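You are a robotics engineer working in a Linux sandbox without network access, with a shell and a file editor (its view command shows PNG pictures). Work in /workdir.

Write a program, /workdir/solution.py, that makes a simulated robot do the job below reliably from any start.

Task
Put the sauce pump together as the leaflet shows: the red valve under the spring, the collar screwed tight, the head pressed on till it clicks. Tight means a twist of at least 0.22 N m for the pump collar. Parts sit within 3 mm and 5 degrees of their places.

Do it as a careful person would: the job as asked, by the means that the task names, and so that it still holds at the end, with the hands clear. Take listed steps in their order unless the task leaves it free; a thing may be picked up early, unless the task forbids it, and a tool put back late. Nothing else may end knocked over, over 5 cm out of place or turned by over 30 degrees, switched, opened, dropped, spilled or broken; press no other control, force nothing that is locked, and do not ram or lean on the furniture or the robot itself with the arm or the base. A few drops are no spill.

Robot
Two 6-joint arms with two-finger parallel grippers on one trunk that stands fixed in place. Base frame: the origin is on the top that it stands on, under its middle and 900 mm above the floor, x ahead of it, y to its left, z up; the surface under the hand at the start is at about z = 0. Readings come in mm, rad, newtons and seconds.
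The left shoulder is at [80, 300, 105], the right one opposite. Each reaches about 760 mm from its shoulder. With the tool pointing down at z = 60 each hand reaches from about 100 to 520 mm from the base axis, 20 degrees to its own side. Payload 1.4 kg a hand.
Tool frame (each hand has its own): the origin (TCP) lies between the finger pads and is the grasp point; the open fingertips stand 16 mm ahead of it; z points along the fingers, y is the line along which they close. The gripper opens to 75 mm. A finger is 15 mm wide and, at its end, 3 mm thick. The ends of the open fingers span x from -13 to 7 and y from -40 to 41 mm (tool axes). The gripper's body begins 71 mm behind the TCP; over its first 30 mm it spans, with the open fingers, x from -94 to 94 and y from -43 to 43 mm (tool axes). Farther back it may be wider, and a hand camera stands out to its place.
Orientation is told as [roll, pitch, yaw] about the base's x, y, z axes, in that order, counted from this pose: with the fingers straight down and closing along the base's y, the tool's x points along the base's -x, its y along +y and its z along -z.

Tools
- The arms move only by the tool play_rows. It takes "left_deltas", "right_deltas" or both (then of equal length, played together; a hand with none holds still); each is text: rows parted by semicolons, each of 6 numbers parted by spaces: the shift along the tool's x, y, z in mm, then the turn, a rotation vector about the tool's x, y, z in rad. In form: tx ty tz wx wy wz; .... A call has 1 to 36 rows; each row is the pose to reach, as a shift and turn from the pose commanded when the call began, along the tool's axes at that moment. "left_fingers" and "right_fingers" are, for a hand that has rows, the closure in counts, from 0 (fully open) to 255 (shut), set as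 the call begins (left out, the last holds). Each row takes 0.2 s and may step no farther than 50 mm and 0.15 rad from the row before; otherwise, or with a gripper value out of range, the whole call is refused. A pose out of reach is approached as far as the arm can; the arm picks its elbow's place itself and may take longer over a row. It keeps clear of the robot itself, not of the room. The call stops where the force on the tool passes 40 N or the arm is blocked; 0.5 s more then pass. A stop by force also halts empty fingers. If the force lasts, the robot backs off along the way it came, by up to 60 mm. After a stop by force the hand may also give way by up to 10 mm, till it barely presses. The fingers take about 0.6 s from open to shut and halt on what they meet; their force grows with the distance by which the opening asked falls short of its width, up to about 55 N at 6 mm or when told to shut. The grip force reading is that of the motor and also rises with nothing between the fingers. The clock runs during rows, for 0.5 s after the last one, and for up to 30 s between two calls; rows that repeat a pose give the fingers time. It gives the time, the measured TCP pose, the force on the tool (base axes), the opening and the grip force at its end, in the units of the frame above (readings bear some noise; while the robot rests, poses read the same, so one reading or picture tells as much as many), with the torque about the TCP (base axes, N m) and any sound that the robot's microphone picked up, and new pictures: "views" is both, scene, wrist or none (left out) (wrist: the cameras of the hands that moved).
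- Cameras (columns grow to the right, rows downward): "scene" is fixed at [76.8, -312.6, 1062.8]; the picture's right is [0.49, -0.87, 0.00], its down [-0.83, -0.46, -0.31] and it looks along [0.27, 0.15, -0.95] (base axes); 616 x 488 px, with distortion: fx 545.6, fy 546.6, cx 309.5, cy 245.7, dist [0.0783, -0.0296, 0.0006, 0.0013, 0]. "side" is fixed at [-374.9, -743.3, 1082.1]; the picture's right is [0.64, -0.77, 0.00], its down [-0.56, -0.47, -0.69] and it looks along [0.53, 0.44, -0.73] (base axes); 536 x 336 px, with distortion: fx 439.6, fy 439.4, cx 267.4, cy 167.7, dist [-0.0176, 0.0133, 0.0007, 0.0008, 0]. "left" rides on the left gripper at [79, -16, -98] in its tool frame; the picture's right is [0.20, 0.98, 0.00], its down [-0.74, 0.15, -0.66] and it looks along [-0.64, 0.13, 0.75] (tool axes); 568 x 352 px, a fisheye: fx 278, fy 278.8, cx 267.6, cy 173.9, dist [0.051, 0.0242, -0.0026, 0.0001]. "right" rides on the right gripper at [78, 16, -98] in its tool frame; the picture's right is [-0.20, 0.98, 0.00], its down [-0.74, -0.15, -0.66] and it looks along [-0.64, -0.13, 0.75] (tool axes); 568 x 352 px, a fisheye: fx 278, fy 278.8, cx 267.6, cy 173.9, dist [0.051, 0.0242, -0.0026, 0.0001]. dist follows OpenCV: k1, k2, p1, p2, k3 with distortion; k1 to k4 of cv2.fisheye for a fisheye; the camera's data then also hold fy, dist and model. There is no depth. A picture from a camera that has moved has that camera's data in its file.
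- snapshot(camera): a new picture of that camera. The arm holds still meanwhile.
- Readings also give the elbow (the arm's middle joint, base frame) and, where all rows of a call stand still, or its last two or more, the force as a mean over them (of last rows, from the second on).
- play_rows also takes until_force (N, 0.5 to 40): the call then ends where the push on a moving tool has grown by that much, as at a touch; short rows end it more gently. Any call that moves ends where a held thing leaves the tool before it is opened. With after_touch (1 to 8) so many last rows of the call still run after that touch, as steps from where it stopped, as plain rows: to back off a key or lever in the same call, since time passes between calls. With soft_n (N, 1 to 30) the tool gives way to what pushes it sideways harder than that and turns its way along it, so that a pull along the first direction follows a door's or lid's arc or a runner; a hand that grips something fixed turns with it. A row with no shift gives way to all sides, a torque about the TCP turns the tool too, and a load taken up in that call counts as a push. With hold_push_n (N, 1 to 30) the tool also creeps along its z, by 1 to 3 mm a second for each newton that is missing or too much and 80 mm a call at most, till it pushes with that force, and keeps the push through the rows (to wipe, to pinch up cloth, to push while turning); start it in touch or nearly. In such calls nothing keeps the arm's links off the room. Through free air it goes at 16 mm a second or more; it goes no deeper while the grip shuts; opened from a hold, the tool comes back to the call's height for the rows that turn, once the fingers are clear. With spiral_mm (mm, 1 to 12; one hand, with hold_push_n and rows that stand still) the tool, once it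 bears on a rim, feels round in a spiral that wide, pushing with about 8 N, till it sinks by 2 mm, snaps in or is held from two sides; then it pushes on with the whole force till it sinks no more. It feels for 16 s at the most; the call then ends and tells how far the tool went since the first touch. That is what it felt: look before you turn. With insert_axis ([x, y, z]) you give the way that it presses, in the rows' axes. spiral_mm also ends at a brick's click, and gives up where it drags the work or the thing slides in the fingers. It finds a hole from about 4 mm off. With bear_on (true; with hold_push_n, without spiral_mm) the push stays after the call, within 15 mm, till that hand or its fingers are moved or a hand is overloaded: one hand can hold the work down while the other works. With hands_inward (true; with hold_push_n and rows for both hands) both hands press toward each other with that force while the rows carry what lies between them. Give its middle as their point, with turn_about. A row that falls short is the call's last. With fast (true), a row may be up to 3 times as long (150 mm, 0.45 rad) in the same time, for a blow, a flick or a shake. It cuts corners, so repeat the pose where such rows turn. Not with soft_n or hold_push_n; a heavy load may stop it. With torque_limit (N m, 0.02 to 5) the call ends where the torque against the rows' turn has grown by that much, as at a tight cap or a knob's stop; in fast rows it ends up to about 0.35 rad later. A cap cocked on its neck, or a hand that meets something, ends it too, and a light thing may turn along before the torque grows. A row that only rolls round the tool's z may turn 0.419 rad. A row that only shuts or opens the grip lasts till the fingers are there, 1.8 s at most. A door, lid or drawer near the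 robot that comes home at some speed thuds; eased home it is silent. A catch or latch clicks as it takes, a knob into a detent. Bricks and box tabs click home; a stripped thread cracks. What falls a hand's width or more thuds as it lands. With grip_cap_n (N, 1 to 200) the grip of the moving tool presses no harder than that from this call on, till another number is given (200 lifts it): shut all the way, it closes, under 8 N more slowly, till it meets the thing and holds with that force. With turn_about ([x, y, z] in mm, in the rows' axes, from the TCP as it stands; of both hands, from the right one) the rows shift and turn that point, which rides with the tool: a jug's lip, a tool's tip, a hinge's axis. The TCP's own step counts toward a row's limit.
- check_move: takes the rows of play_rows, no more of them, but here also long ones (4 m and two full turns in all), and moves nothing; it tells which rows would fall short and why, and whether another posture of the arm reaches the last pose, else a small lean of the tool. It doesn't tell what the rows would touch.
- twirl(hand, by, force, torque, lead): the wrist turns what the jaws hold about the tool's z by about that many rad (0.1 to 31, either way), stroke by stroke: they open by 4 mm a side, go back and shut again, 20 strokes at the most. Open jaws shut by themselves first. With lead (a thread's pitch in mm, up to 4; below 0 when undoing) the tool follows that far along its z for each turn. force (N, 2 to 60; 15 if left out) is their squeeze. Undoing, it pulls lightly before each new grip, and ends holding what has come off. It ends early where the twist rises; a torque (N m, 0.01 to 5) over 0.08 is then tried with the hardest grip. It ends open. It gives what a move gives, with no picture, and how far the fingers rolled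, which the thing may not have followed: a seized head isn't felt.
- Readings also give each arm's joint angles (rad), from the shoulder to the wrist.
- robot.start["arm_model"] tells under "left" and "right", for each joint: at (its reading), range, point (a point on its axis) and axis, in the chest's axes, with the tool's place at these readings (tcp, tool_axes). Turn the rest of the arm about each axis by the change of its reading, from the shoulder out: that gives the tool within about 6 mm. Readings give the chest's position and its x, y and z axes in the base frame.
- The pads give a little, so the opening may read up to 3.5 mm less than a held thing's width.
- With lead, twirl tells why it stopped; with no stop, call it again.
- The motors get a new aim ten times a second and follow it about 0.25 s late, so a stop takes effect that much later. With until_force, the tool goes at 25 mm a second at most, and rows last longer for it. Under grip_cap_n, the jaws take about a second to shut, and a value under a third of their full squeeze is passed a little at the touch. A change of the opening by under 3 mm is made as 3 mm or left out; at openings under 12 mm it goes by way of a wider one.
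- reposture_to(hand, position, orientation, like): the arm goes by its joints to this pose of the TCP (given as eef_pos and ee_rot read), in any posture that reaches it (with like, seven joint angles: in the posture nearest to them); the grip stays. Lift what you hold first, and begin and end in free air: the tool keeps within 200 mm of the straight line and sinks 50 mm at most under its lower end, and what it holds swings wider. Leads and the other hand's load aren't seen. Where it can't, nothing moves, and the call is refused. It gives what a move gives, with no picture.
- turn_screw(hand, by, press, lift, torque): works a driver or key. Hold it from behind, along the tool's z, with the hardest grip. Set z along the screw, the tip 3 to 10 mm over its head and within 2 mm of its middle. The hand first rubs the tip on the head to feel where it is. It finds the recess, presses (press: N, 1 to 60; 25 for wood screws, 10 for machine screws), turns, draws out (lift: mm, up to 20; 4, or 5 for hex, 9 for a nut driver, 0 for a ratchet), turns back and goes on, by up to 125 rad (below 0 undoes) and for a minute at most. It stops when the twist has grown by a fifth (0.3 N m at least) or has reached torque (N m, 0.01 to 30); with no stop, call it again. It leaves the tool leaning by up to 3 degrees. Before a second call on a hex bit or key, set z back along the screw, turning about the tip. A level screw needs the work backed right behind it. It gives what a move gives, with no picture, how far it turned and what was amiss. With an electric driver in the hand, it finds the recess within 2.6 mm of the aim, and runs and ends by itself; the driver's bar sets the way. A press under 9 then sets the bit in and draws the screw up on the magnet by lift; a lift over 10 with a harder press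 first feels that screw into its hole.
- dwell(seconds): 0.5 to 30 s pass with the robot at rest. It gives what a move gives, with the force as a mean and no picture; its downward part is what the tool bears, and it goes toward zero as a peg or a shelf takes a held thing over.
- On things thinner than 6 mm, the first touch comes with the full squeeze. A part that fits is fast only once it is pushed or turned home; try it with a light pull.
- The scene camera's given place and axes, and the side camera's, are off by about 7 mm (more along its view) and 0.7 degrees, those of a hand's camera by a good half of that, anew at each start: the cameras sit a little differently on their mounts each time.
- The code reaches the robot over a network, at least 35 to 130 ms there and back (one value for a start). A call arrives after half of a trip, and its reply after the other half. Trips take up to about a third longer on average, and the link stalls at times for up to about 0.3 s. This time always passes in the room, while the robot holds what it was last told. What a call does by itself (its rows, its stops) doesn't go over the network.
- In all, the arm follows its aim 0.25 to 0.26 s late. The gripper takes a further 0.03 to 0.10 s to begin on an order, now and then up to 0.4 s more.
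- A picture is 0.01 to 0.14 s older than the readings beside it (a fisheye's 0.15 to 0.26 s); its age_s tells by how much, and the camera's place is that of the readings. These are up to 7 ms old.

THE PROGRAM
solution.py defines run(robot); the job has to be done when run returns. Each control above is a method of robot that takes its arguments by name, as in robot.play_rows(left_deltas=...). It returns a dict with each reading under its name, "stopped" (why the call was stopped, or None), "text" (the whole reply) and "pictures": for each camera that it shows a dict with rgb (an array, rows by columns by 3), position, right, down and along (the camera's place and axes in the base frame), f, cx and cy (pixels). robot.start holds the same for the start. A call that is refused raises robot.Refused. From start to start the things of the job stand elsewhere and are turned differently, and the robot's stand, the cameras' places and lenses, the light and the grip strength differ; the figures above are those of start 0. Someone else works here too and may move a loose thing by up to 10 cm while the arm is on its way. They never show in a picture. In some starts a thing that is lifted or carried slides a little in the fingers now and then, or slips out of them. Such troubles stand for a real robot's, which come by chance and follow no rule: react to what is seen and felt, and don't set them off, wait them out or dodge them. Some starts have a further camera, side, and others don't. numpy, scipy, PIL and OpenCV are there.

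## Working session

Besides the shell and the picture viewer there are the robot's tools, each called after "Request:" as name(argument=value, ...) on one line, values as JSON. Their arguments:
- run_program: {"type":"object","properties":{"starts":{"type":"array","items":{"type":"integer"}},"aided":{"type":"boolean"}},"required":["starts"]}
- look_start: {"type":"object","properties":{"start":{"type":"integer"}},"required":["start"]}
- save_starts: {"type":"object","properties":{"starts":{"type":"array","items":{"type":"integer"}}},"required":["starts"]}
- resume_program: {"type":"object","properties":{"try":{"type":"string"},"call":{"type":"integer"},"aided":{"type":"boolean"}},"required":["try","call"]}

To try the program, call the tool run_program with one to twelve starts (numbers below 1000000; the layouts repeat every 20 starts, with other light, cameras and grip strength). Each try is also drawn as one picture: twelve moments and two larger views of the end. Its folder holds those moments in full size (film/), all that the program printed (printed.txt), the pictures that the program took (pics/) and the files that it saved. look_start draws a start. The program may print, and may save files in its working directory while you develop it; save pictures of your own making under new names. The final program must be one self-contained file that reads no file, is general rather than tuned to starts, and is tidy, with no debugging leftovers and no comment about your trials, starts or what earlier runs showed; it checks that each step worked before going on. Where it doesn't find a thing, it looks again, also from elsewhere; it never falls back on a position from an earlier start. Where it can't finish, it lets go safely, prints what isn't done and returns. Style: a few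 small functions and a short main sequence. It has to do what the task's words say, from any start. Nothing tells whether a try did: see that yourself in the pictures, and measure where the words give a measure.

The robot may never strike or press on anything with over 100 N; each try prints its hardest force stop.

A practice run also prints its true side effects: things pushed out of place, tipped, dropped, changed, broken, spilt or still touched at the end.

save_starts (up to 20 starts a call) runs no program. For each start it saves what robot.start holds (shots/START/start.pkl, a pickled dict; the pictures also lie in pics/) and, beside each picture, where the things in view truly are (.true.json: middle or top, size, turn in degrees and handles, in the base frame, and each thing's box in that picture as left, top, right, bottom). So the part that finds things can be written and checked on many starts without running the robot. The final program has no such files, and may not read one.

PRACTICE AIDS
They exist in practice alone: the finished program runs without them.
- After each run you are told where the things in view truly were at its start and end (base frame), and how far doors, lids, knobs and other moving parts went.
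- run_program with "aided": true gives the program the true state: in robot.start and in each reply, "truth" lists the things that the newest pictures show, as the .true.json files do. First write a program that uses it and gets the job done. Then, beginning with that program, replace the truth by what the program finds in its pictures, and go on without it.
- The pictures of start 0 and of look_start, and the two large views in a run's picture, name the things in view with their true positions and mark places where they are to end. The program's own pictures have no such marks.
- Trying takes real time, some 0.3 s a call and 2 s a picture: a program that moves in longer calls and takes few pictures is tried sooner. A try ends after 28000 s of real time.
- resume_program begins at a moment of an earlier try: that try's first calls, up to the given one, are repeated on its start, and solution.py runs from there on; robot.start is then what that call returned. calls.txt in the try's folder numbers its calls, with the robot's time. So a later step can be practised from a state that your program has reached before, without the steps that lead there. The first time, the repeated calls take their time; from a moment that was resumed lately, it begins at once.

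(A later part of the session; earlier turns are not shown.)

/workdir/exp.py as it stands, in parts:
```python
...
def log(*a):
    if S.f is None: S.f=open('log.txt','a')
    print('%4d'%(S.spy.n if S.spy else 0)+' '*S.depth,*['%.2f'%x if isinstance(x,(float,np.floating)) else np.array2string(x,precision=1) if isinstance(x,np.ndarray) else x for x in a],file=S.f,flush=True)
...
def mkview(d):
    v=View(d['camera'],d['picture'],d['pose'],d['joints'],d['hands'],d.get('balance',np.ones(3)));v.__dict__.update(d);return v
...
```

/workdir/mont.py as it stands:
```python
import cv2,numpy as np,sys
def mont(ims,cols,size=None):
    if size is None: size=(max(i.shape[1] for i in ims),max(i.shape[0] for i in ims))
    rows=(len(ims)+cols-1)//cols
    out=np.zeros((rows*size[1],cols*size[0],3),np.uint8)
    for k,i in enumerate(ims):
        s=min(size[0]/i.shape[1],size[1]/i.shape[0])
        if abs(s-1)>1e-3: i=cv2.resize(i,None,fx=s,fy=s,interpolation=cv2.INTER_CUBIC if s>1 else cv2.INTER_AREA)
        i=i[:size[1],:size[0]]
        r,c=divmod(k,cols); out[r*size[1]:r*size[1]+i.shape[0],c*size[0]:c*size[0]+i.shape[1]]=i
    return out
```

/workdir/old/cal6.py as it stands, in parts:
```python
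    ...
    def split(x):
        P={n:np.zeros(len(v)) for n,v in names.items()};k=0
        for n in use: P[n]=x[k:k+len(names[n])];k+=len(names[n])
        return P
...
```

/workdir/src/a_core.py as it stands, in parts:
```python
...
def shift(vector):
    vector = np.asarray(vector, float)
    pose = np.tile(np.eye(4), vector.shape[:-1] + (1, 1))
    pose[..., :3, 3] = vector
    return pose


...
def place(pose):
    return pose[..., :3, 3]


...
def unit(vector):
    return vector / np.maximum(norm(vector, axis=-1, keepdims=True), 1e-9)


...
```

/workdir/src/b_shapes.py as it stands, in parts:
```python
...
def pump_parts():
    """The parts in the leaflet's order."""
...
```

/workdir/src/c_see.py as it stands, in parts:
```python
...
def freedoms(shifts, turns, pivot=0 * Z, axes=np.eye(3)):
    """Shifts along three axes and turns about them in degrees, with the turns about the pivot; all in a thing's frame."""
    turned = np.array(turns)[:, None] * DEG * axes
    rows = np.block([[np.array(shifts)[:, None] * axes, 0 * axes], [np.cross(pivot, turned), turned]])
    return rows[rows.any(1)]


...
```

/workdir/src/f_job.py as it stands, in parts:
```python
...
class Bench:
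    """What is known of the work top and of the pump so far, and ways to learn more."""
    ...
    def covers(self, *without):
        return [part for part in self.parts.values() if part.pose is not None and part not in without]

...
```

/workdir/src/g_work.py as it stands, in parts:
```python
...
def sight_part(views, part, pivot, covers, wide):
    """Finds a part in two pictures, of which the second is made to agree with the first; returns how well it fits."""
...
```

```bash
cd /workdir; for s in 66 78 79; do echo == $s; grep -v "find \|located\|refit" runs/037_start$s/log.txt | cut -c1-170 | head -75; done
```

```text
== 66
  67  shares [nan  0.  0.  7.]
  67 label [ 397. -166.   62.] t0 y13 err [ 1.8 -0.9  0.3] T t0 y13
  67 MOUNT lid cpu 67
  67  BRING
  67   plan lid True right score 14.69 lean 25 h 23 [289.  -9.  26.] t0 y91 err [ 0.5 -0.1  0.8] T t0 y91
  69   approach right lid 0.62 [-0.2 -0.   0.8]
  73   closed 35.80 36.00
  79    sight crock 0.38 0.47/0.58 at [-0.8  0.4 15.9] t1.2 y0.2 dp [0.5 0.2 0.4] dt [ 0.5 -1.  -0.5] a67 TRUE [ -2.   0. 115.] t1 dy0
  84    sight crock 0.38 0.35/0.64 at [0.5 2.  2. ] t0.5 y-1.1 dp [-0.1 -0.2 -0. ] dt [-0.5 -2.1  2.7] a65 TRUE [  0.   0. 104.] t1 dy0
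  89    sight crock 0.37 0.48/0.60 at [ 1.3 -3.2  8.7] t0.8 y-1.2 dp [ 0.1  0.1 -0. ] dt [-1.1  3.3 -3.2] a68 TRUE [  0.  -2. 108.] t1 dy0
  99    sight crock 0.35 0.36/0.61 at [-1.7  3.3  1.3] t0.1 y-1.6 dp [-0.2  0.1  0.3] dt [ 0.8 -3.4  3.9] a66 TRUE [ -3.   0. 103.] t1 dy0
 110    sight crock 0.37 0.38/0.58 at [-1.2 -1.9  6.2] t0.2 y1.6 dp [ 0.2 -0.2 -0.1] dt [ 0.2  1.2 -2.8] a70 TRUE [ -2.  -2. 105.] t0 dy3
 115     lower f7 left 6.4 maxF 9 [1.7 2.1 2.1] off [ 2.6 -1.1]
 116     wiggle 3 [ 0.6 -0.3 -1.5] [-4.2 -2.7  2.6]
 119     lower f7 left 2.9 maxF 15 [-1.1  2.8 15.4] off [-0.2 -1.2]
 120     wiggle 5 [ 0.6 -0.3 -0.3] [-2.3  1.  11.5]
 124     lower f7 left 2.0 maxF 23 [-5.4  1.6 16.2] off [ 0.5 -0.5]
 127     lower f7 left 0.3 maxF 25 [-3.5  2.5 24.4] off [-1.6 -1. ]
 129     sight crock 0.42 0.46/0.32 at [ 1.9 -5.7 -5.3] t1.9 y0.1 dp [-0.4  0.1  0.4] dt [0. 0. 0.] a70 TRUE [ 3. -6. 99.] t2 dy1
 129    ENTER True
 132   lower f8 left 11.0 maxF 27 [-5.4  4.3 26.6] off [ 1.5 -1.4]
 137   sight crock 0.43 0.41/0.39 at [ 6.   0.5 98.5] t2.9 y0.7 dp [-1.4  1.5  5.5] dt [0. 0. 0.] a92 TRUE [ 2. -8. 97.] t3 dy1
 137  BRING
 137   plan lid True right score 14.69 lean 25 h 23 [ 398. -173.  124.] t3 y14 err [ 0.5 -0.1  2.1] T t3 y14
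 141   approach right lid 0.45 [-0.1  0.1  0. ]
 145   closed 35.80 36.00
 151    sight crock 0.38 0.49/0.55 at [ 3.3 -0.4 15.6] t0.4 y-2.0 dp [ 2.6 -0.8 -1.2] dt [ 0.4  0.2 -0.2] a67 TRUE [  1.   0. 115.] t0 dy-1
 156    sight crock 0.40 0.41/0.56 at [-0.4  1.3  5.5] t0.4 y0.9 dp [-0.1  0.1  0.2] dt [ 0.2 -1.2 -0.3] a70 TRUE [ -2.   0. 105.] t0 dy2
 160    sight crock 0.38 0.53/0.55 at [ 2.2 -1.   6.6] t0.4 y-0.3 dp [-0.2 -0.   0.1] dt [-2.   0.9 -0.8] a70 TRUE [ -1.  -1. 105.] t0 dy1
 166    sight crock 0.39 0.41/0.56 at [-0.8  0.8  3.1] t0.4 y0.1 dp [ 0.2 -0.1 -0.1] dt [ 1.3 -0.3  1.2] a70 TRUE [ -3.  -1. 103.] t0 dy2
 171    sight crock 0.39 0.40/0.57 at [-0.8  0.9  5.1] t0.6 y0.2 dp [-0.3  0.1  0.1] dt [ 0.3 -0.9 -0.1] a71 TRUE [ -3.  -1. 104.] t0 dy2
 176     lower f7 left 4.8 maxF 7 [-1.1  2.   2.6] off [ 0.6 -0.4]
 177     wiggle 3 [ 2.9  1.8 -3.8] [-1.7 -1.2 -1.6]
 178     lower f7 left 0.4 maxF 0 [-2.5 -1.2 -1.3] off [0.8 0.3]
 180     sight crock 0.40 0.41/0.36 at [ 0.2  0.8 -5.2] t0.6 y-0.0 dp [-1.7 -0.1  0.4] dt [0. 0. 0.] a69 TRUE [ 0.  0. 94.] t0 dy1
 180    ENTER True
 183   lower f8 left 12.5 maxF 9 [-3.1 -0.9  0.2] off [0.5 1. ]
 188   sight crock 0.42 0.44/0.41 at [-2.5  2.3 94.5] t0.2 y0.2 dp [ 1.   1.1 -0.1] dt [0. 0. 0.] a83 TRUE [ 0.  0. 94.] t0 dy1
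 188 MOUNT barrel cpu 75
 188  BRING
 188   plan barrel True right score 13.17 lean 25 h 95 [387.  -1.  62.] t0 y90 err [ 1.2 -0.2  1.6] T t0 y-67
 192   approach right barrel 0.59 [-0.6  0.2 -0.2]
 201   closed 33.60 35.00
 207    sight lid 0.50 0.57/0.51 at [-0.8 -2.5 16.1] t1.0  dp [0.1 1.1 1. ] dt [ 1.8  2.1 -0.1] a103 TRUE [ -2.  -3. 135.] t1 dy-141
 214    sight lid 0.49 0.54/0.47 at [ 0.3 -0.7  4.4] t0.1  dp [ 0.3 -0.2 -0.2] dt [-0.5  0.1  0.5] a101 TRUE [ -1.   0. 124.] t1 dy-141
 221    sight lid 0.51 0.53/0.49 at [ 0.2 -0.6  5.2] t0.3  dp [0.1 0.  0.1] dt [-0.4  0.5 -0.3] a101 TRUE [ -1.   0. 125.] t1 dy-141
 231     lower f7 left -0.5 maxF 5 [1.3 0.8 4.6] off [-0.3 -0.1]
 233     sight lid 0.47 0.49/0.47 at [  0.2   0.4 -13.5] t0.2  dp [-0.6 -0.4  0.1] dt [ 0.  -1.5 -0.9] a101 TRUE [  0.   1. 105.] t0 dy-140
 233    ENTER True
 266   lower f24 left 13.6 maxF 24 [-2.2 -1.9  2.4] off [2.3 1.3]
 271   sight lid 0.39 0.46/0.51 at [-0.4  0.3 37.1] t0.7  dp [-0.7 -0.5  0.4] dt [1.6 0.8 1.4] a80 TRUE [ 1.  0. 37.] t1 dy-142
 271  PUSH_AGAIN
 275   approach right barrel 0.25 [ 0.9 -1.  -0.2]
 280   closed 33.60 35.00
 292   lower f24 left 11.5 maxF 26 [-3.1 -1.3  2.1] off [3.6 2.1]
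 299   sight lid 0.38 0.45/0.47 at [-0.9  1.3 37. ] t1.3  dp [-0.4  0.  -0.6] dt [ 2.4  1.3 -1.9] a100 TRUE [ 1. -1. 36.] t1 dy-144
 299  PUSH_AGAIN
 303   approach right barrel 0.26 [ 0.3  0.2 -0.3]
 309   closed 34.20 35.00
 318   lower f24 left 11.9 maxF 25 [-4.6 -2.2  9.5] off [0.5 0.2]
 325   sight lid 0.37 0.42/0.51 at [ 2.  -2.2 36.1] t2.3  dp [-2.9 -3.8  0.1] dt [ 0.4  0.  -1.2] a99 TRUE [ 1.  0. 36.] t1 dy-144
 325  PUSH_AGAIN
 329   approach right barrel 0.29 [1.2 0.2 0.9]
 333   closed 34.60 35.00
 345   lower f24 left 13.1 maxF 25 [-1.5 -0.2 -1.4] off [3.8 4.4]
 352   sight lid 0.35 0.43/0.52 at [-0.5  3.1 36.1] t1.2  dp [ 0.2 -1.7 -1.3] dt [-0.7 -0.9  0.5] a99 TRUE [-1. -1. 36.] t1 dy-144
 352  PUSH_AGAIN
 356   approach right barrel 0.30 [1.  1.1 0.2]
 359   closed 34.20 35.00
 369   lower f24 left 13.1 maxF 26 [-5.   0.3  4.8] off [-0.1  0.6]
 376   sight lid 0.40 0.43/0.53 at [ 0.5 -2.5 36.3] t2.0  dp [-3.4 -1.4 -1.2] dt [ 1.8  1.3 -1.5] a100 TRUE [ 0.  0. 36.] t1 dy-144
 376  PUSH_AGAIN
 380   approach right barrel 0.32 [0.9 2.  0.2]
 384   closed 34.60 35.00
 397   lower f24 left 13.0 maxF 25 [-1.1 -0.6  0.5] off [5.  3.9]
== 78
  82  shares [0. 0. 0. 8.]
  82 label [257. 120.  64.] t0 y24 err [1.7 0.1 2.4] T t0 y24
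  82 MOUNT lid cpu 91
  82  BRING
  82   plan lid True left score 14.69 lean 25 h 23 [277. 393.  28.] t0 y102 err [-2.3 -0.7  3.1] T t0 y12
  84   approach left lid 0.42 [ 2.7 -0.2 -0.8]
  87   closed 34.90 36.00
  92    sight crock 0.40 0.50/0.32 at [-2.   3.  14.9] t1.7 y-1.6 dp [ 0.9 -0.2 -0.8] dt [ 1.2 -1.8  0.2] a126 TRUE [ -2.   4. 115.] t1 dy-1
  97    sight crock 0.42 0.63/0.37 at [1.1 0.8 7.2] t0.5 y0.0 dp [-0.1  0.3  0.3] dt [-0.9 -0.2 -2.1] a125 TRUE [  0.   1. 105.] t2 dy1
 105    sight crock 0.44 0.56/0.37 at [-1.7 -1.9  3.7] t1.0 y-0.7 dp [-0.2 -0.  -0.2] dt [1.7 1.9 0.8] a123 TRUE [ -1.   1. 102.] t2 dy1
 111    sight crock 0.44 0.58/0.37 at [ 0.3 -0.   5.4] t0.8 y-0.3 dp [ 0.2 -0.3 -0.2] dt [ 0.  -0.7 -0.3] a124 TRUE [  1.   2. 104.] t2 dy2
 118     lower f7 left 1.7 maxF 7 [1.8 1.  6.2] off [-1.  -1.4]
 120     sight crock 0.42 0.40/0.34 at [-0.8 -0.8 -3.9] t0.8 y-1.1 dp [0.1 0.6 0.5] dt [0. 0. 0.] a124 TRUE [ 0.  0. 95.] t1 dy1
 120    ENTER True
 123   lower f8 left 12.0 maxF 14 [ 1.4  3.9 12.3] off [ 0.4 -1.3]
 128   sight crock 0.44 0.39/0.54 at [ 2.  -0.6 94.5] t1.1 y-1.1 dp [0.8 0.1 0.5] dt [0. 0. 0.] a114 TRUE [ 0.  0. 94.] t0 dy1
 128 MOUNT barrel cpu 94
 128  BRING
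 128   plan barrel True left score 13.03 lean 25 h 95 [447. 143.  61.] t0 y90 err [ 1.2 -0.3  0.6] T t0 y-99
 131   approach left barrel 0.55 [ 0.9  0.5 -0.5]
 135   closed 33.50 35.00
 140    sight lid 0.50 0.56/0.50 at [-1.8 -0.5 14.1] t1.0  dp [-2.  -0.1  0.7] dt [-1.2 -0.4  1.8] a94 TRUE [ -2.   0. 133.] t1 dy-142
 147    sight lid 0.49 0.56/0.49 at [-0.5 -0.5  5.3] t0.3  dp [ 0.  -0.2 -0.4] dt [-0.1  0.3 -0.8] a95 TRUE [ -1.  -1. 124.] t1 dy-144
 157     lower f7 left -0.2 maxF 3 [0.1 0.2 2.7] off [-0.3  0.6]
 159     sight lid 0.46 0.47/0.52 at [ -1.    0.  -14.2] t0.4  dp [-0.3  0.  -0. ] dt [0.3 0.5 0. ] a94 TRUE [ -1.   0. 104.] t1 dy-143
 159    ENTER True
 192   lower f24 left 13.6 maxF 30 [-1.4  1.2  3. ] off [ 2.2 -2.5]
 197   sight lid 0.48 0.50/0.55 at [ 1.2  1.3 36.9] t1.3  dp [ 1.9  0.6 -0.2] dt [ 1.4 -1.4  1. ] a96 TRUE [ 1.  0. 37.] t2 dy-145
 197  PUSH_AGAIN
 200   approach left barrel 0.43 [-0.3  0.  -1.2]
 205   closed 33.20 35.00
 212   lower f24 left 8.4 maxF 24 [-7.5  2.1 14.5] off [-1.6 -0.3]
 217   sight lid 0.52 0.55/0.47 at [ 1.8  0.8 37. ] t1.5  dp [ 3.8 -1.3  2.8] dt [ 2.5 -0.9 -2.4] a88 TRUE [ 0.  0. 37.] t1 dy-146
 217  PUSH_AGAIN
 220   approach left barrel 0.43 [-2.1 -1.3 -0.4]
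 223   closed 34.30 35.00
 231   lower f24 left 12.2 maxF 24 [-5.1  3.3  6.7] off [-3.  -1.6]
 236   sight lid 0.49 0.51/0.54 at [ 2.5 -1.5 36.7] t2.1  dp [ 1.2 -1.3  0.7] dt [-0.  -1.3 -0. ] a89 TRUE [ 0. -1. 36.] t1 dy-147
 236  PUSH_AGAIN
 239   approach left barrel 0.42 [-1.1 -0.7 -0.4]
 244   closed 34.30 35.00
 251   lower f24 left 9.8 maxF 25 [-4.2  4.9 15.3] off [-1.1  1.2]
 256   sight lid 0.46 0.50/0.55 at [ 1.5  1.3 36.7] t1.4  dp [ 4.5 -0.3  2.5] dt [ 1.3 -1.2 -1.1] a97 TRUE [ 1. -1. 36.] t1 dy-147
 256  PUSH_AGAIN
 259   approach left barrel 0.42 [-0.4  1.3 -0.1]
 264   closed 34.60 35.00
 269   lower f24 left 8.6 maxF 25 [-5.5  5.  15.7] off [-3.5  1.2]
 274   sight lid 0.52 0.50/0.46 at [ 3.2  0.1 36.4] t2.3  dp [ 3.9 -4.   3.5] dt [ 0.7 -0.8 -0.6] a90 TRUE [ 1.  0. 36.] t1 dy-147
 274  PUSH_AGAIN
 277   approach left barrel 0.40 [-0.8 -0.2 -0.6]
 282   closed 34.60 35.00
 289   lower f24 left 9.0 maxF 24 [-4.9  4.8 14.2] off [-2.3  2.2]
 294   sight lid 0.37 0.48/0.14 at [ 7.5  4.2 32.2] t2.7  dp [ 5.9 -2.3  3.7] dt [-1.9  2.1  3.5] a88 TRUE [ 1.  0. 36.] t1 dy-147
 294  BRING
 294   plan barrel True left score 13.00 lean 25 h 95 [267. 112.  94.] t3 y24 err [ 9.7 -6.7 -1.5] T t1 y-123
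 297   approach left barrel 0.37 [ 1.   2.8 -0. ]
 301   closed 34.60 35.00
 306    sight lid 0.25 0.07/0.21 at [-1.7  0.1 20.3] t1.3  dp [1.3 0.8 2.5] dt [-3.4  7.3 -3. ] a88 TRUE [-10.  11. 140.] t3 dy-177
 317    sight lid 0.27 0.07/0.29 at [-3.2  3.8  8.4] t1.7  dp [-2.2  0.7  0.4] dt [ 1.1 -3.2 -2.9] a90 TRUE [ -8.  11. 124.] t1 dy-177
 328    sight lid 0.24 0.08/0.28 at [-3.5 -1.   4.5] t7.8  dp [-2.1  1.7  0.2] dt [1.7 5.2 0.4] a86 TRUE [ -2.   6. 121.] t8 dy179
 339    sight lid 0.26 0.15/0.22 at [-1.7  9.7  7.3] t7.5  dp [-0.5  0.9  1.1] dt [ 0.4 -8.5 -2.2] a93 TRUE [ -6.  16. 119.] t8 dy-175
 350     TROUBLE the barrel is not where it should be
 350  FREE_HANDS
 351   SET_DOWN
 361    lower f5 left 12.7 maxF 11 [-1.4  2.9 11.4] off [-1.1 -0.2]
 363  SURVEY
 420    shares [0. 0. 0. 8.]
 420   label [266. 119.  64.] t0 y18 err [ 2.1 -0.2  2.1] T t0 y18
 476    TROUBLE the barrel is nowhere to be seen
 476  FREE_HANDS
 476  SURVEY
 508    shares [nan  0.  0.  8.]
 508   label [265. 119.  64.] t0 y18 err [ 1.4 -0.1  1.7] T t0 y18
 567    TROUBLE the barrel is nowhere to be seen
 567  FREE_HANDS
== 79
  52  shares [7. 0. 0. 0.]
  52 label [262.  34.  64.] t0 y159 err [0.7 0.2 2.2] T t0 y159
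  52 MOUNT lid cpu 38
  52  BRING
  52   plan lid True left score 14.69 lean 25 h 23 [226. 350.  29.] t0 y97 err [-0.6 -0.2  3.6] T t0 y97
  54   approach left lid 0.55 [-0.  -1.3 -0.9]
  58   closed 34.80 36.00
  63    sight crock 0.48 0.47/0.41 at [ 0.5  1.7 15.9] t0.2 y-90.8 dp [ 0.5 -0.1  1. ] dt [-0.5 -0.2  0.2] a93 TRUE [ -2.   2. 115.] t1 dy0
  68    sight crock 0.48 0.38/0.42 at [0.7 0.8 4.8] t0.3 y-90.2 dp [ 0.1 -0.  -0. ] dt [-0.7 -1.   0.5] a92 TRUE [ -2.   1. 105.] t1 dy1
  73    sight crock 0.46 0.41/0.43 at [-0.5  0.2  3.9] t0.3 y-89.8 dp [ 0.1 -0.1 -0.1] dt [ 0.5 -0.7  0.3] a92 TRUE [ -2.   0. 104.] t1 dy1
  76     lower f7 left 4.8 maxF 7 [1.  0.6 7.1] off [0.9 0.3]
  77     wiggle 3 [ 1.3 -0.8 -3.1] [ 1.3 -1.8 -0.7]
  84     lower f7 left 1.0 maxF 8 [-0.9  1.9 -2.9] off [ 0.4 -0.8]
  86     sight crock 0.44 0.47/0.36 at [ 1.8 -0.9 -5.4] t0.0 y-90.1 dp [-0.1 -0.6 -0.4] dt [0. 0. 0.] a92 TRUE [ 0.  0. 95.] t1 dy1
  86    ENTER True
  89   lower f8 left 9.9 maxF 14 [ 1.1  6.5 10.7] off [-0.6  0.6]
  94   sight crock 0.51 0.51/0.55 at [ 1.2 -2.2 93.9] t0.8 y-89.1 dp [1.3 0.7 2. ] dt [0. 0. 0.] a91 TRUE [ 0.  0. 94.] t0 dy1
  94 MOUNT barrel cpu 41
  94  BRING
  94   plan barrel True left score 13.18 lean 25 h 95 [409. -53.  61.] t0 y90 err [0.6 0.4 1.3] T t0 y53
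  97   approach left barrel 0.62 [ 1.1 -0.1  0. ]
 105   closed 34.00 35.00
 110    sight lid 0.40 0.52/0.47 at [-4.8 -4.8 13.2] t2.0  dp [-3.   0.1  0.9] dt [-0.6  2.3  1.7] a89 TRUE [ -6.  -3. 134.] t1 dy-127
 116    sight lid 0.39 0.52/0.40 at [0.6 0.7 8.4] t0.3  dp [-0.1  0.2  0. ] dt [-0.2 -0.6 -4. ] a91 TRUE [ -1.   0. 125.] t1 dy-129
 119    sight lid 0.38 0.50/0.38 at [-0.4  0.6  5.3] t0.6  dp [ 0.5 -0.3 -0.1] dt [ 0.9 -1.2 -0.7] a91 TRUE [ -1.  -1. 121.] t1 dy-129
 128    sight lid 0.39 0.53/0.33 at [ 0.4 -1.2  4.2] t0.6  dp [-0.7  0.8  0.3] dt [-0.8  1.6  1.1] a89 TRUE [ -1.  -1. 121.] t1 dy-127
 138    sight lid 0.40 0.52/0.33 at [-0.1 -0.8  5. ] t0.3  dp [ 0.6 -0.4 -0.5] dt [ 1.1 -0.7 -0.5] a89 TRUE [ -2.  -1. 122.] t1 dy-127
 145     lower f7 left 11.1 maxF 7 [-0.3  1.6 -0.5] off [0.3 0.6]
 146     wiggle 3 [ 0.1 -0.1 -3.7] [ 0.7 -1.8  0.5]
 154     lower f7 left 0.5 maxF 3 [-0.5 -0.1 -3.3] off [-0.5 -0.7]
 156     sight lid 0.39 0.44/0.46 at [  0.8  -0.5 -16.5] t0.3  dp [-0.1  0.2  0. ] dt [-1.3  0.2  3.1] a89 TRUE [ -2.   0. 103.] t1 dy-127
 156    ENTER True
 189   lower f24 left 11.8 maxF 29 [-0.4  2.6  5.7] off [-0.6 -3.9]
 194   sight lid 0.48 0.55/0.58 at [-3.  -0.6 36.3] t1.3  dp [ 1.8  1.3 -0. ] dt [ 2.4 -0.1 -0.9] a97 TRUE [-1.  0. 36.] t1 dy-126
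 194  PUSH_AGAIN
 197   approach left barrel 0.37 [ 0.1 -0.3 -0.3]
 201   closed 33.70 35.00
 209   lower f24 left 11.2 maxF 24 [-4.   4.7 11.8] off [0.7 1.4]
 214   sight lid 0.51 0.46/0.57 at [-2.9  0.3 36.3] t1.0  dp [-1.2 -2.5  1.4] dt [ 0.3 -1.6 -0.1] a109 TRUE [ 0. -2. 36.] t1 dy-126
 214  PUSH_AGAIN
 217   approach left barrel 0.38 [ 0.7 -0.3  0.6]
 220   closed 33.70 35.00
 229   lower f24 left 12.3 maxF 24 [-2.1  4.7  6.4] off [1.5 0.1]
 234   sight lid 0.50 0.48/0.57 at [-2.9 -0.3 36.6] t1.0  dp [-0.4 -0.9 -0.5] dt [ 0.6 -0.6 -0.4] a109 TRUE [ 0. -1. 36.] t1 dy-126
 234  PUSH_AGAIN
 237   approach left barrel 0.37 [ 0.4 -0.4  0.4]
 241   closed 33.70 35.00
 249   lower f24 left 12.7 maxF 25 [-2.5  5.7  9.9] off [1.2 0.2]
 254   sight lid 0.48 0.49/0.58 at [-2.5  0.1 36.7] t0.8  dp [-1.2 -0.6 -0. ] dt [ 0.3 -1.  -0.2] a109 TRUE [ 1. -1. 36.] t1 dy-125
 254  PUSH_AGAIN
 257   approach left barrel 0.38 [0.6 0.4 0.1]
 260   closed 33.70 35.00
 270   lower f24 left 13.2 maxF 28 [-2.1  4.3  3.8] off [ 1.2 -0.2]
 275   sight lid 0.50 0.45/0.56 at [-1.4 -1.  37. ] t0.6  dp [ 0.4  1.2 -0.1] dt [0.1 0.4 0.1] a109 TRUE [ 1. -2. 36.] t1 dy-126
 275  PUSH_AGAIN
 278   approach left barrel 0.40 [ 0.2 -0.3 -0.2]
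 283   closed 33.70 35.00
 293   lower f24 left 12.6 maxF 29 [-2.5  3.7  8.1] off [ 0.2 -0.3]
 298   sight lid 0.48 0.44/0.59 at [-2.4 -0.2 37. ] t0.6  dp [-1.1 -0.9  0.2] dt [ 0.2 -0.6 -0.4] a111 TRUE [ 1. -1. 37.] t2 dy-126
 298  PUSH_AGAIN
 301   approach left barrel 0.41 [ 0.2 -0.3  0.4]
 304   closed 33.70 35.00
 314   lower f24 left 13.4 maxF 28 [-1.5  4.4  5.4] off [ 1.3 -0.2]
 319   sight lid 0.50 0.46/0.58 at [-1.6 -1.3 37.2] t0.7  dp [0.2 0.3 0.1] dt [ 0.2 -0.3  0.5] a99 TRUE [ 1. -1. 37.] t2 dy-126
 319  PUSH_AGAIN
 322   approach left barrel 0.42 [0.5 0.2 0.5]
 326   closed 34.00 35.00
 335   lower f24 left 12.7 maxF 24 [-1.6  4.6  6.3] off [-0.4  0.6]
 340   sight lid 0.47 0.48/0.58 at [-0.7 -0.5 36.5] t0.4  dp [-0.6  0.2  0. ] dt [-0.6 -0.3  0.2] a99 TRUE [ 1. -1. 36.] t1 dy-125
 340  PUSH_AGAIN
 343   approach left barrel 0.40 [ 0.6 -0.1  0.2]
 349   closed 34.00 35.00
 359   lower f24 left 12.3 maxF 30 [-2.1  4.4  6.7] off [ 1.3 -1.5]
 364   sight lid 0.49 0.47/0.58 at [-1.7 -0.6 37. ] t0.2  dp [-0.   1.1  0.1] dt [ 1.7  0.5 -0.8] a98 TRUE [ 0. -1. 36.] t0 dy-125
 364  PUSH_AGAIN
```

```bash
cd /workdir && grep -v "find \|located\|refit" runs/037_start66/log.txt | cut -c1-170 | sed -n '76,200p'; python - <<'E'
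import cv2
from mont import mont
F=['037_start66/s0079_lid','037_start66/s0084_lid','037_start66/s0099_lid','037_start78/s0105_lid','037_start79/s0116_barrel','037_start78/s0294_barrel']
cv2.imwrite('v/a.jpg',mont([cv2.imread('runs/%s.jpg'%f) for f in F],2))
E
```

```text
 404   sight lid 0.41 0.42/0.51 at [-0.4 -0.4 35.8] t0.5  dp [-2.7 -2.8 -1.3] dt [ 0.5 -0.2  0.5] a100 TRUE [ 0. -1. 36.] t1 dy-143
 404 MOUNT valve cpu 93
 404  BRING
 404   plan valve True right score 13.03 lean 25 h 17 [453. -43.  20.] t0 y90 err [ 0.6 -0.5  0. ] T t0 y90
 408   approach right valve 0.52 [ 0.4 -1.1 -0.1]
 414   closed 19.20 21.00
 420    sight barrel 0.46 0.39/0.39 at [ 1.2  1.3 13.9] t0.5  dp [1.  0.2 1.2] dt [-2.9 -0.3  4.5] a82 TRUE [  1.   1. 145.] t0 dy90
 425    sight barrel 0.43 0.40/0.42 at [1.  0.4 4.4] t0.7  dp [ 0.1 -0.1 -0.3] dt [-1.1 -0.4  0.4] a83 TRUE [  1.   0. 136.] t1 dy91
 434    sight barrel 0.44 0.40/0.41 at [-0.7 -0.1  3.6] t0.5  dp [ 0.6  0.1 -0.5] dt [ 1.  -0.1  0.1] a83 TRUE [ -1.  -1. 136.] t1 dy91
 437    sight barrel 0.43 0.40/0.41 at [-0.6 -0.1  5.1] t1.5  dp [ 0.3 -0.1 -0.1] dt [ 0.6  0.  -1.1] a83 TRUE [ -1.   0. 137.] t1 dy91
 443     lower f7 left 0.4 maxF 10 [-0.8 -0.1  9.5] off [ 1.  -0.2]
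 445      TROUBLE the valve is not where it should be
 445  FREE_HANDS
 447  SURVEY
 535    TROUBLE the crock is nowhere to be seen
 535  FREE_HANDS
 535  SURVEY
 535 OOPS ['g_work 302 mount', 'f_job 138 survey_again', 'f_job 158 on_pump', '_linalg 663 inv', '_linalg 261 _assert_stacked_square'] numpy.linalg.LinAlgError: 0-dimensi
 538 END spring [-153. -142.    0.] t0 dy153; collar [ -96. -190.   -0.] t0 dy20; first ring [-161. -204.   -0.] t0 dy5; head [ -95. -268.   -0.] t0 dy-3;
```

View /workdir/v/a.jpg

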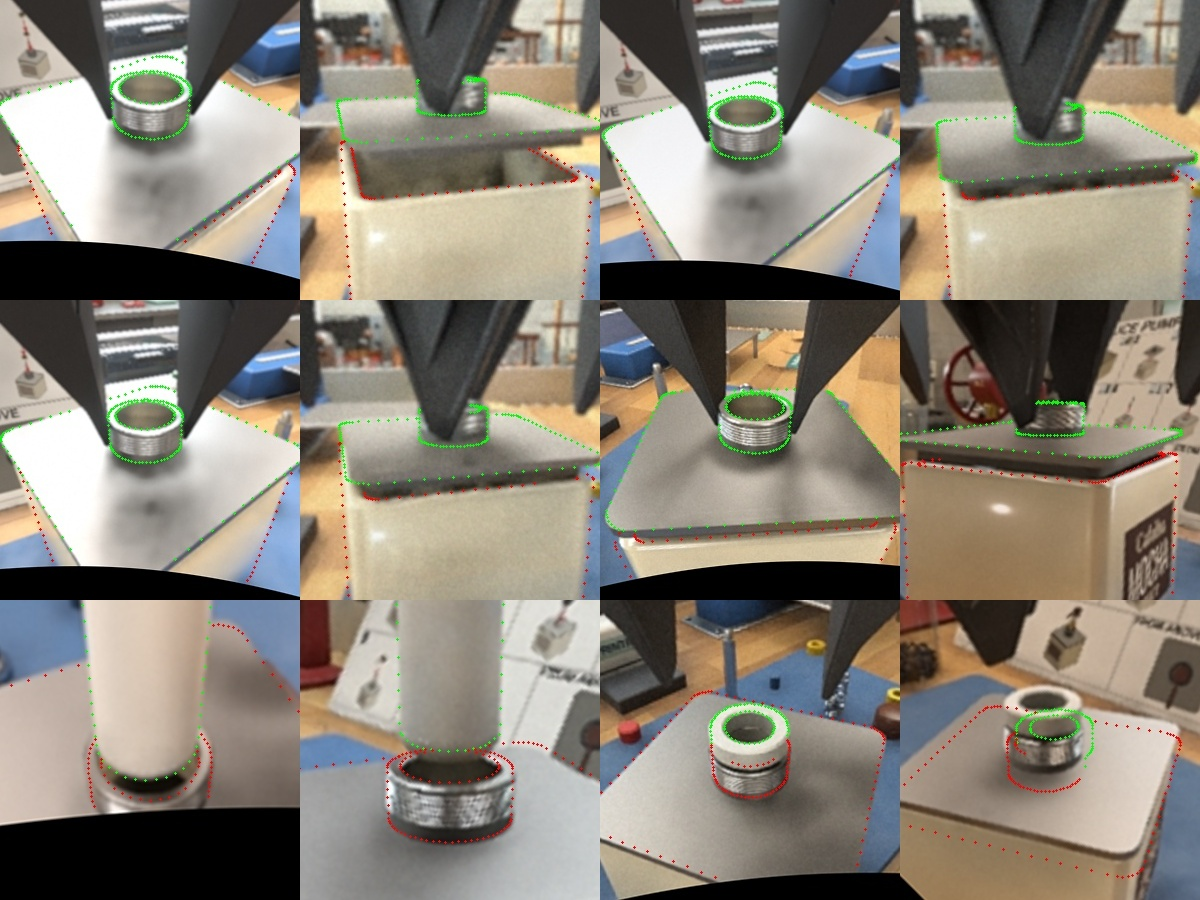

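```bash
cd /workdir && grep "refit\|find " runs/037_start66/log.txt | tail -22 | cut -c1-110; cat > t_cr.py <<'E'
from exp import *
import re
from multiprocessing import Pool
def load(f):
    d=pickle.load(open('runs/%s.pkl'%f,'rb'));V=[mkview(v) for v in d['views']]
    b=Bench.__new__(Bench);b.parts=pump_parts();b.crock=b.parts['crock']
    for n,p in d['poses'].items(): b.parts[n].pose=p
    b.fitted=[b.parts[n] for n in d['fitted']];return b,V,d
def cases(pat,runs):
    for r in runs:
        for l in open('runs/%s/log.txt'%r):
            m=re.match(r' *(\d+) +sight '+pat+r'.*TRUE \[(.*)\]',l)
            if m: yield r+'/s%04d'%int(m[1]),np.array(m[2].split(),float)
def one(c):
    f,T=c;b,V,d=load(f);lid=b.parts['lid'];sight_part(V,lid,23*Z,b.covers(lid),1);cr=b.crock;cov=b.covers(cr);out=[]
    cr.pose=shift(place(lid.pose)-T+[1.5,-1.5,0]-place(cr.pose))@cr.pose
    for VV,z in((V,2),(V,.5),(V[1:],2),(V[1:],.5)):
        p,s=fit(VV,cr,freedoms((2.5,2.5,z),(0,0,1.5),50*Z),cov,(1,.4,.15),.3);out.append(place(lid.pose)-place(p)-T)
    r=unit(place(V[1].pose)-place(lid.pose));A=np.array([unit(r*[1,1,0]),unit(np.cross(Z,r)),Z])
    return f,np.array(out)@A.T,place(lid.pose)[2]-T[2]
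if __name__=='__main__':
    C=[c for c in cases('crock',['037_start66','037_start78','037_start79']) if c[1][2]>101]
    for f,o,z in Pool(2).map(one,C): print(f[9:],*[x.round(1) for x in o],'%.1f'%z)
E
python t_cr.py
```

```text
  59  find lid [([289.0, -9.0], 0.5), ([573.0, -8.0], 0.18), ([578.0, 118.0], 0.18)]
  59  find barrel [([387.0, -1.0], 0.44), ([527.0, -313.0], 0.3), ([529.0, -229.0], 0.29)]
  59  find collar [([301.0, -357.0], 0.47), ([551.0, -64.0], 0.21), ([526.0, 66.0], 0.2)]
  59  find head [([303.0, -434.0], 0.36), ([388.0, 198.0], 0.07)]
  63  find head [([301.0, -435.0], 0.35), ([388.0, 198.0], 0.07)]
  63  find first ring [([235.0, -371.0], 0.42), ([456.0, -353.0], 0.28)]
  63  find second ring [([456.0, -353.0], 0.28)]
  67  find second ring [([457.0, -352.0], 0.36)]
  67  find valve [([453.0, -43.0], 0.53)]
  67  find spring [([244.0, -308.0], 0.43), ([406.0, -35.0], 0.24), ([398.0, -53.0], 0.21)]
 465   refit crock 0.00
 465   refit spring 0.35
 465   refit plunger 0.20
 465   refit collar 0.48
 465   refit first ring 0.45
 465   refit second ring 0.27
 465   refit head 0.42
 465    find crock [([403.0, -172.0], 0.19), ([347.0, 182.0], 0.13), ([249.0, -536.0], 0.13)]
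 469    find crock [([557.0, -235.0], 0.16), ([400.0, -164.0], 0.16), ([503.0, -130.0], 0.15)]
 482    find crock [([399.0, -168.0], 0.14), ([347.0, 182.0], 0.13), ([601.0, -332.0], 0.12)]
 510    find crock [([563.0, -310.0], 0.15), ([399.0, -167.0], 0.14), ([433.0, 192.0], 0.12)]
 523    find crock [([510.0, -299.0], 0.13), ([399.0, -161.0], 0.13), ([506.0, 39.0], 0.13)]
66/s0079 [ 2.7 -0.   2.4] [-0.  -1.2  1. ] [-3.  -0.8 -0. ] [-2.5 -0.7  0.5] 12.8
66/s0084 [-0.7 -1.6  0.2] [-0.5 -1.5  0.4] [-2.  -1.4 -0. ] [-2.2 -1.3 -0.1] 12.5
66/s0089 [-0.1 -1.5  0.4] [-0.4 -1.6  0.3] [-1.6 -1.2 -0.3] [-1.  -1.2 -0.1] 12.0
66/s0099 [ 3.8 -0.5 -1.7] [ 4.3 -0.2 -1. ] [ 5.8 -1.2 -0.9] [ 5.9 -1.  -0.9] 13.3
66/s0110 [-0.2 -0.9  1.2] [-0.6 -0.9  1.1] [-2.2 -0.6  0.5] [-2.3 -0.8  0.2] 13.5
66/s0151 [-2.  -2.6  1. ] [-3.1 -2.5  0.8] [-3.8 -2.4  0.5] [-4.3 -2.3  0.3] 12.9
66/s0156 [ 0.9 -1.8  1. ] [ 0.7 -2.   0.8] [-0.5 -1.7  0.5] [-1.1 -1.7  0.1] 12.1
66/s0160 [-0.5 -2.4  0.7] [-0.6 -2.5  0.4] [-1.4 -2.   0.3] [-1.3 -2.   0.4] 12.5
66/s0166 [ 0.8 -2.2  0.6] [ 0.7 -2.2  0.5] [ 0.3 -2.1  0.3] [ 0.4 -2.2  0.3] 12.4
66/s0171 [ 1.  -1.7  1. ] [ 0.1 -1.6  0.7] [-0.3 -1.8  0.4] [-1.  -1.7  0.2] 13.2
78/s0092 [ 1.6  0.8 -0.6] [ 1.7  0.8 -0.5] [ 1.7  0.4 -0.6] [ 1.4  0.4 -0.6] 14.5
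78/s0097 [0.8 1.5 0.3] [0.6 1.6 0.1] [-0.7 -0.6  0.2] [-0.8 -0.4  0.2] 14.3
78/s0105 [2.9 1.7 0.3] [ 3.4  1.9 -0. ] [-0.9 -0.6  0.1] [-0.6 -0.1  0.2] 14.9
78/s0111 [2.2 1.4 0.2] [2.1 1.4 0.3] [-0.9 -0.1 -0.3] [-0.3  0.1 -0. ] 14.4
79/s0063 [-1.6  1.6  0.8] [-1.9  1.5  0.6] [-2.6  1.5  0.3] [-2.4  1.6  0.3] 15.4
79/s0068 [-2.5  0.9 -0.2] [-2.4  0.9 -0.1] [-3.9  1.  -0.6] [-4.1  1.1 -0.3] 14.7
79/s0073 [-1.5  0.6 -0.5] [-1.5  0.6 -0.2] [-1.   0.4 -0.1] [-1.6  0.5 -0.2] 15.2
```

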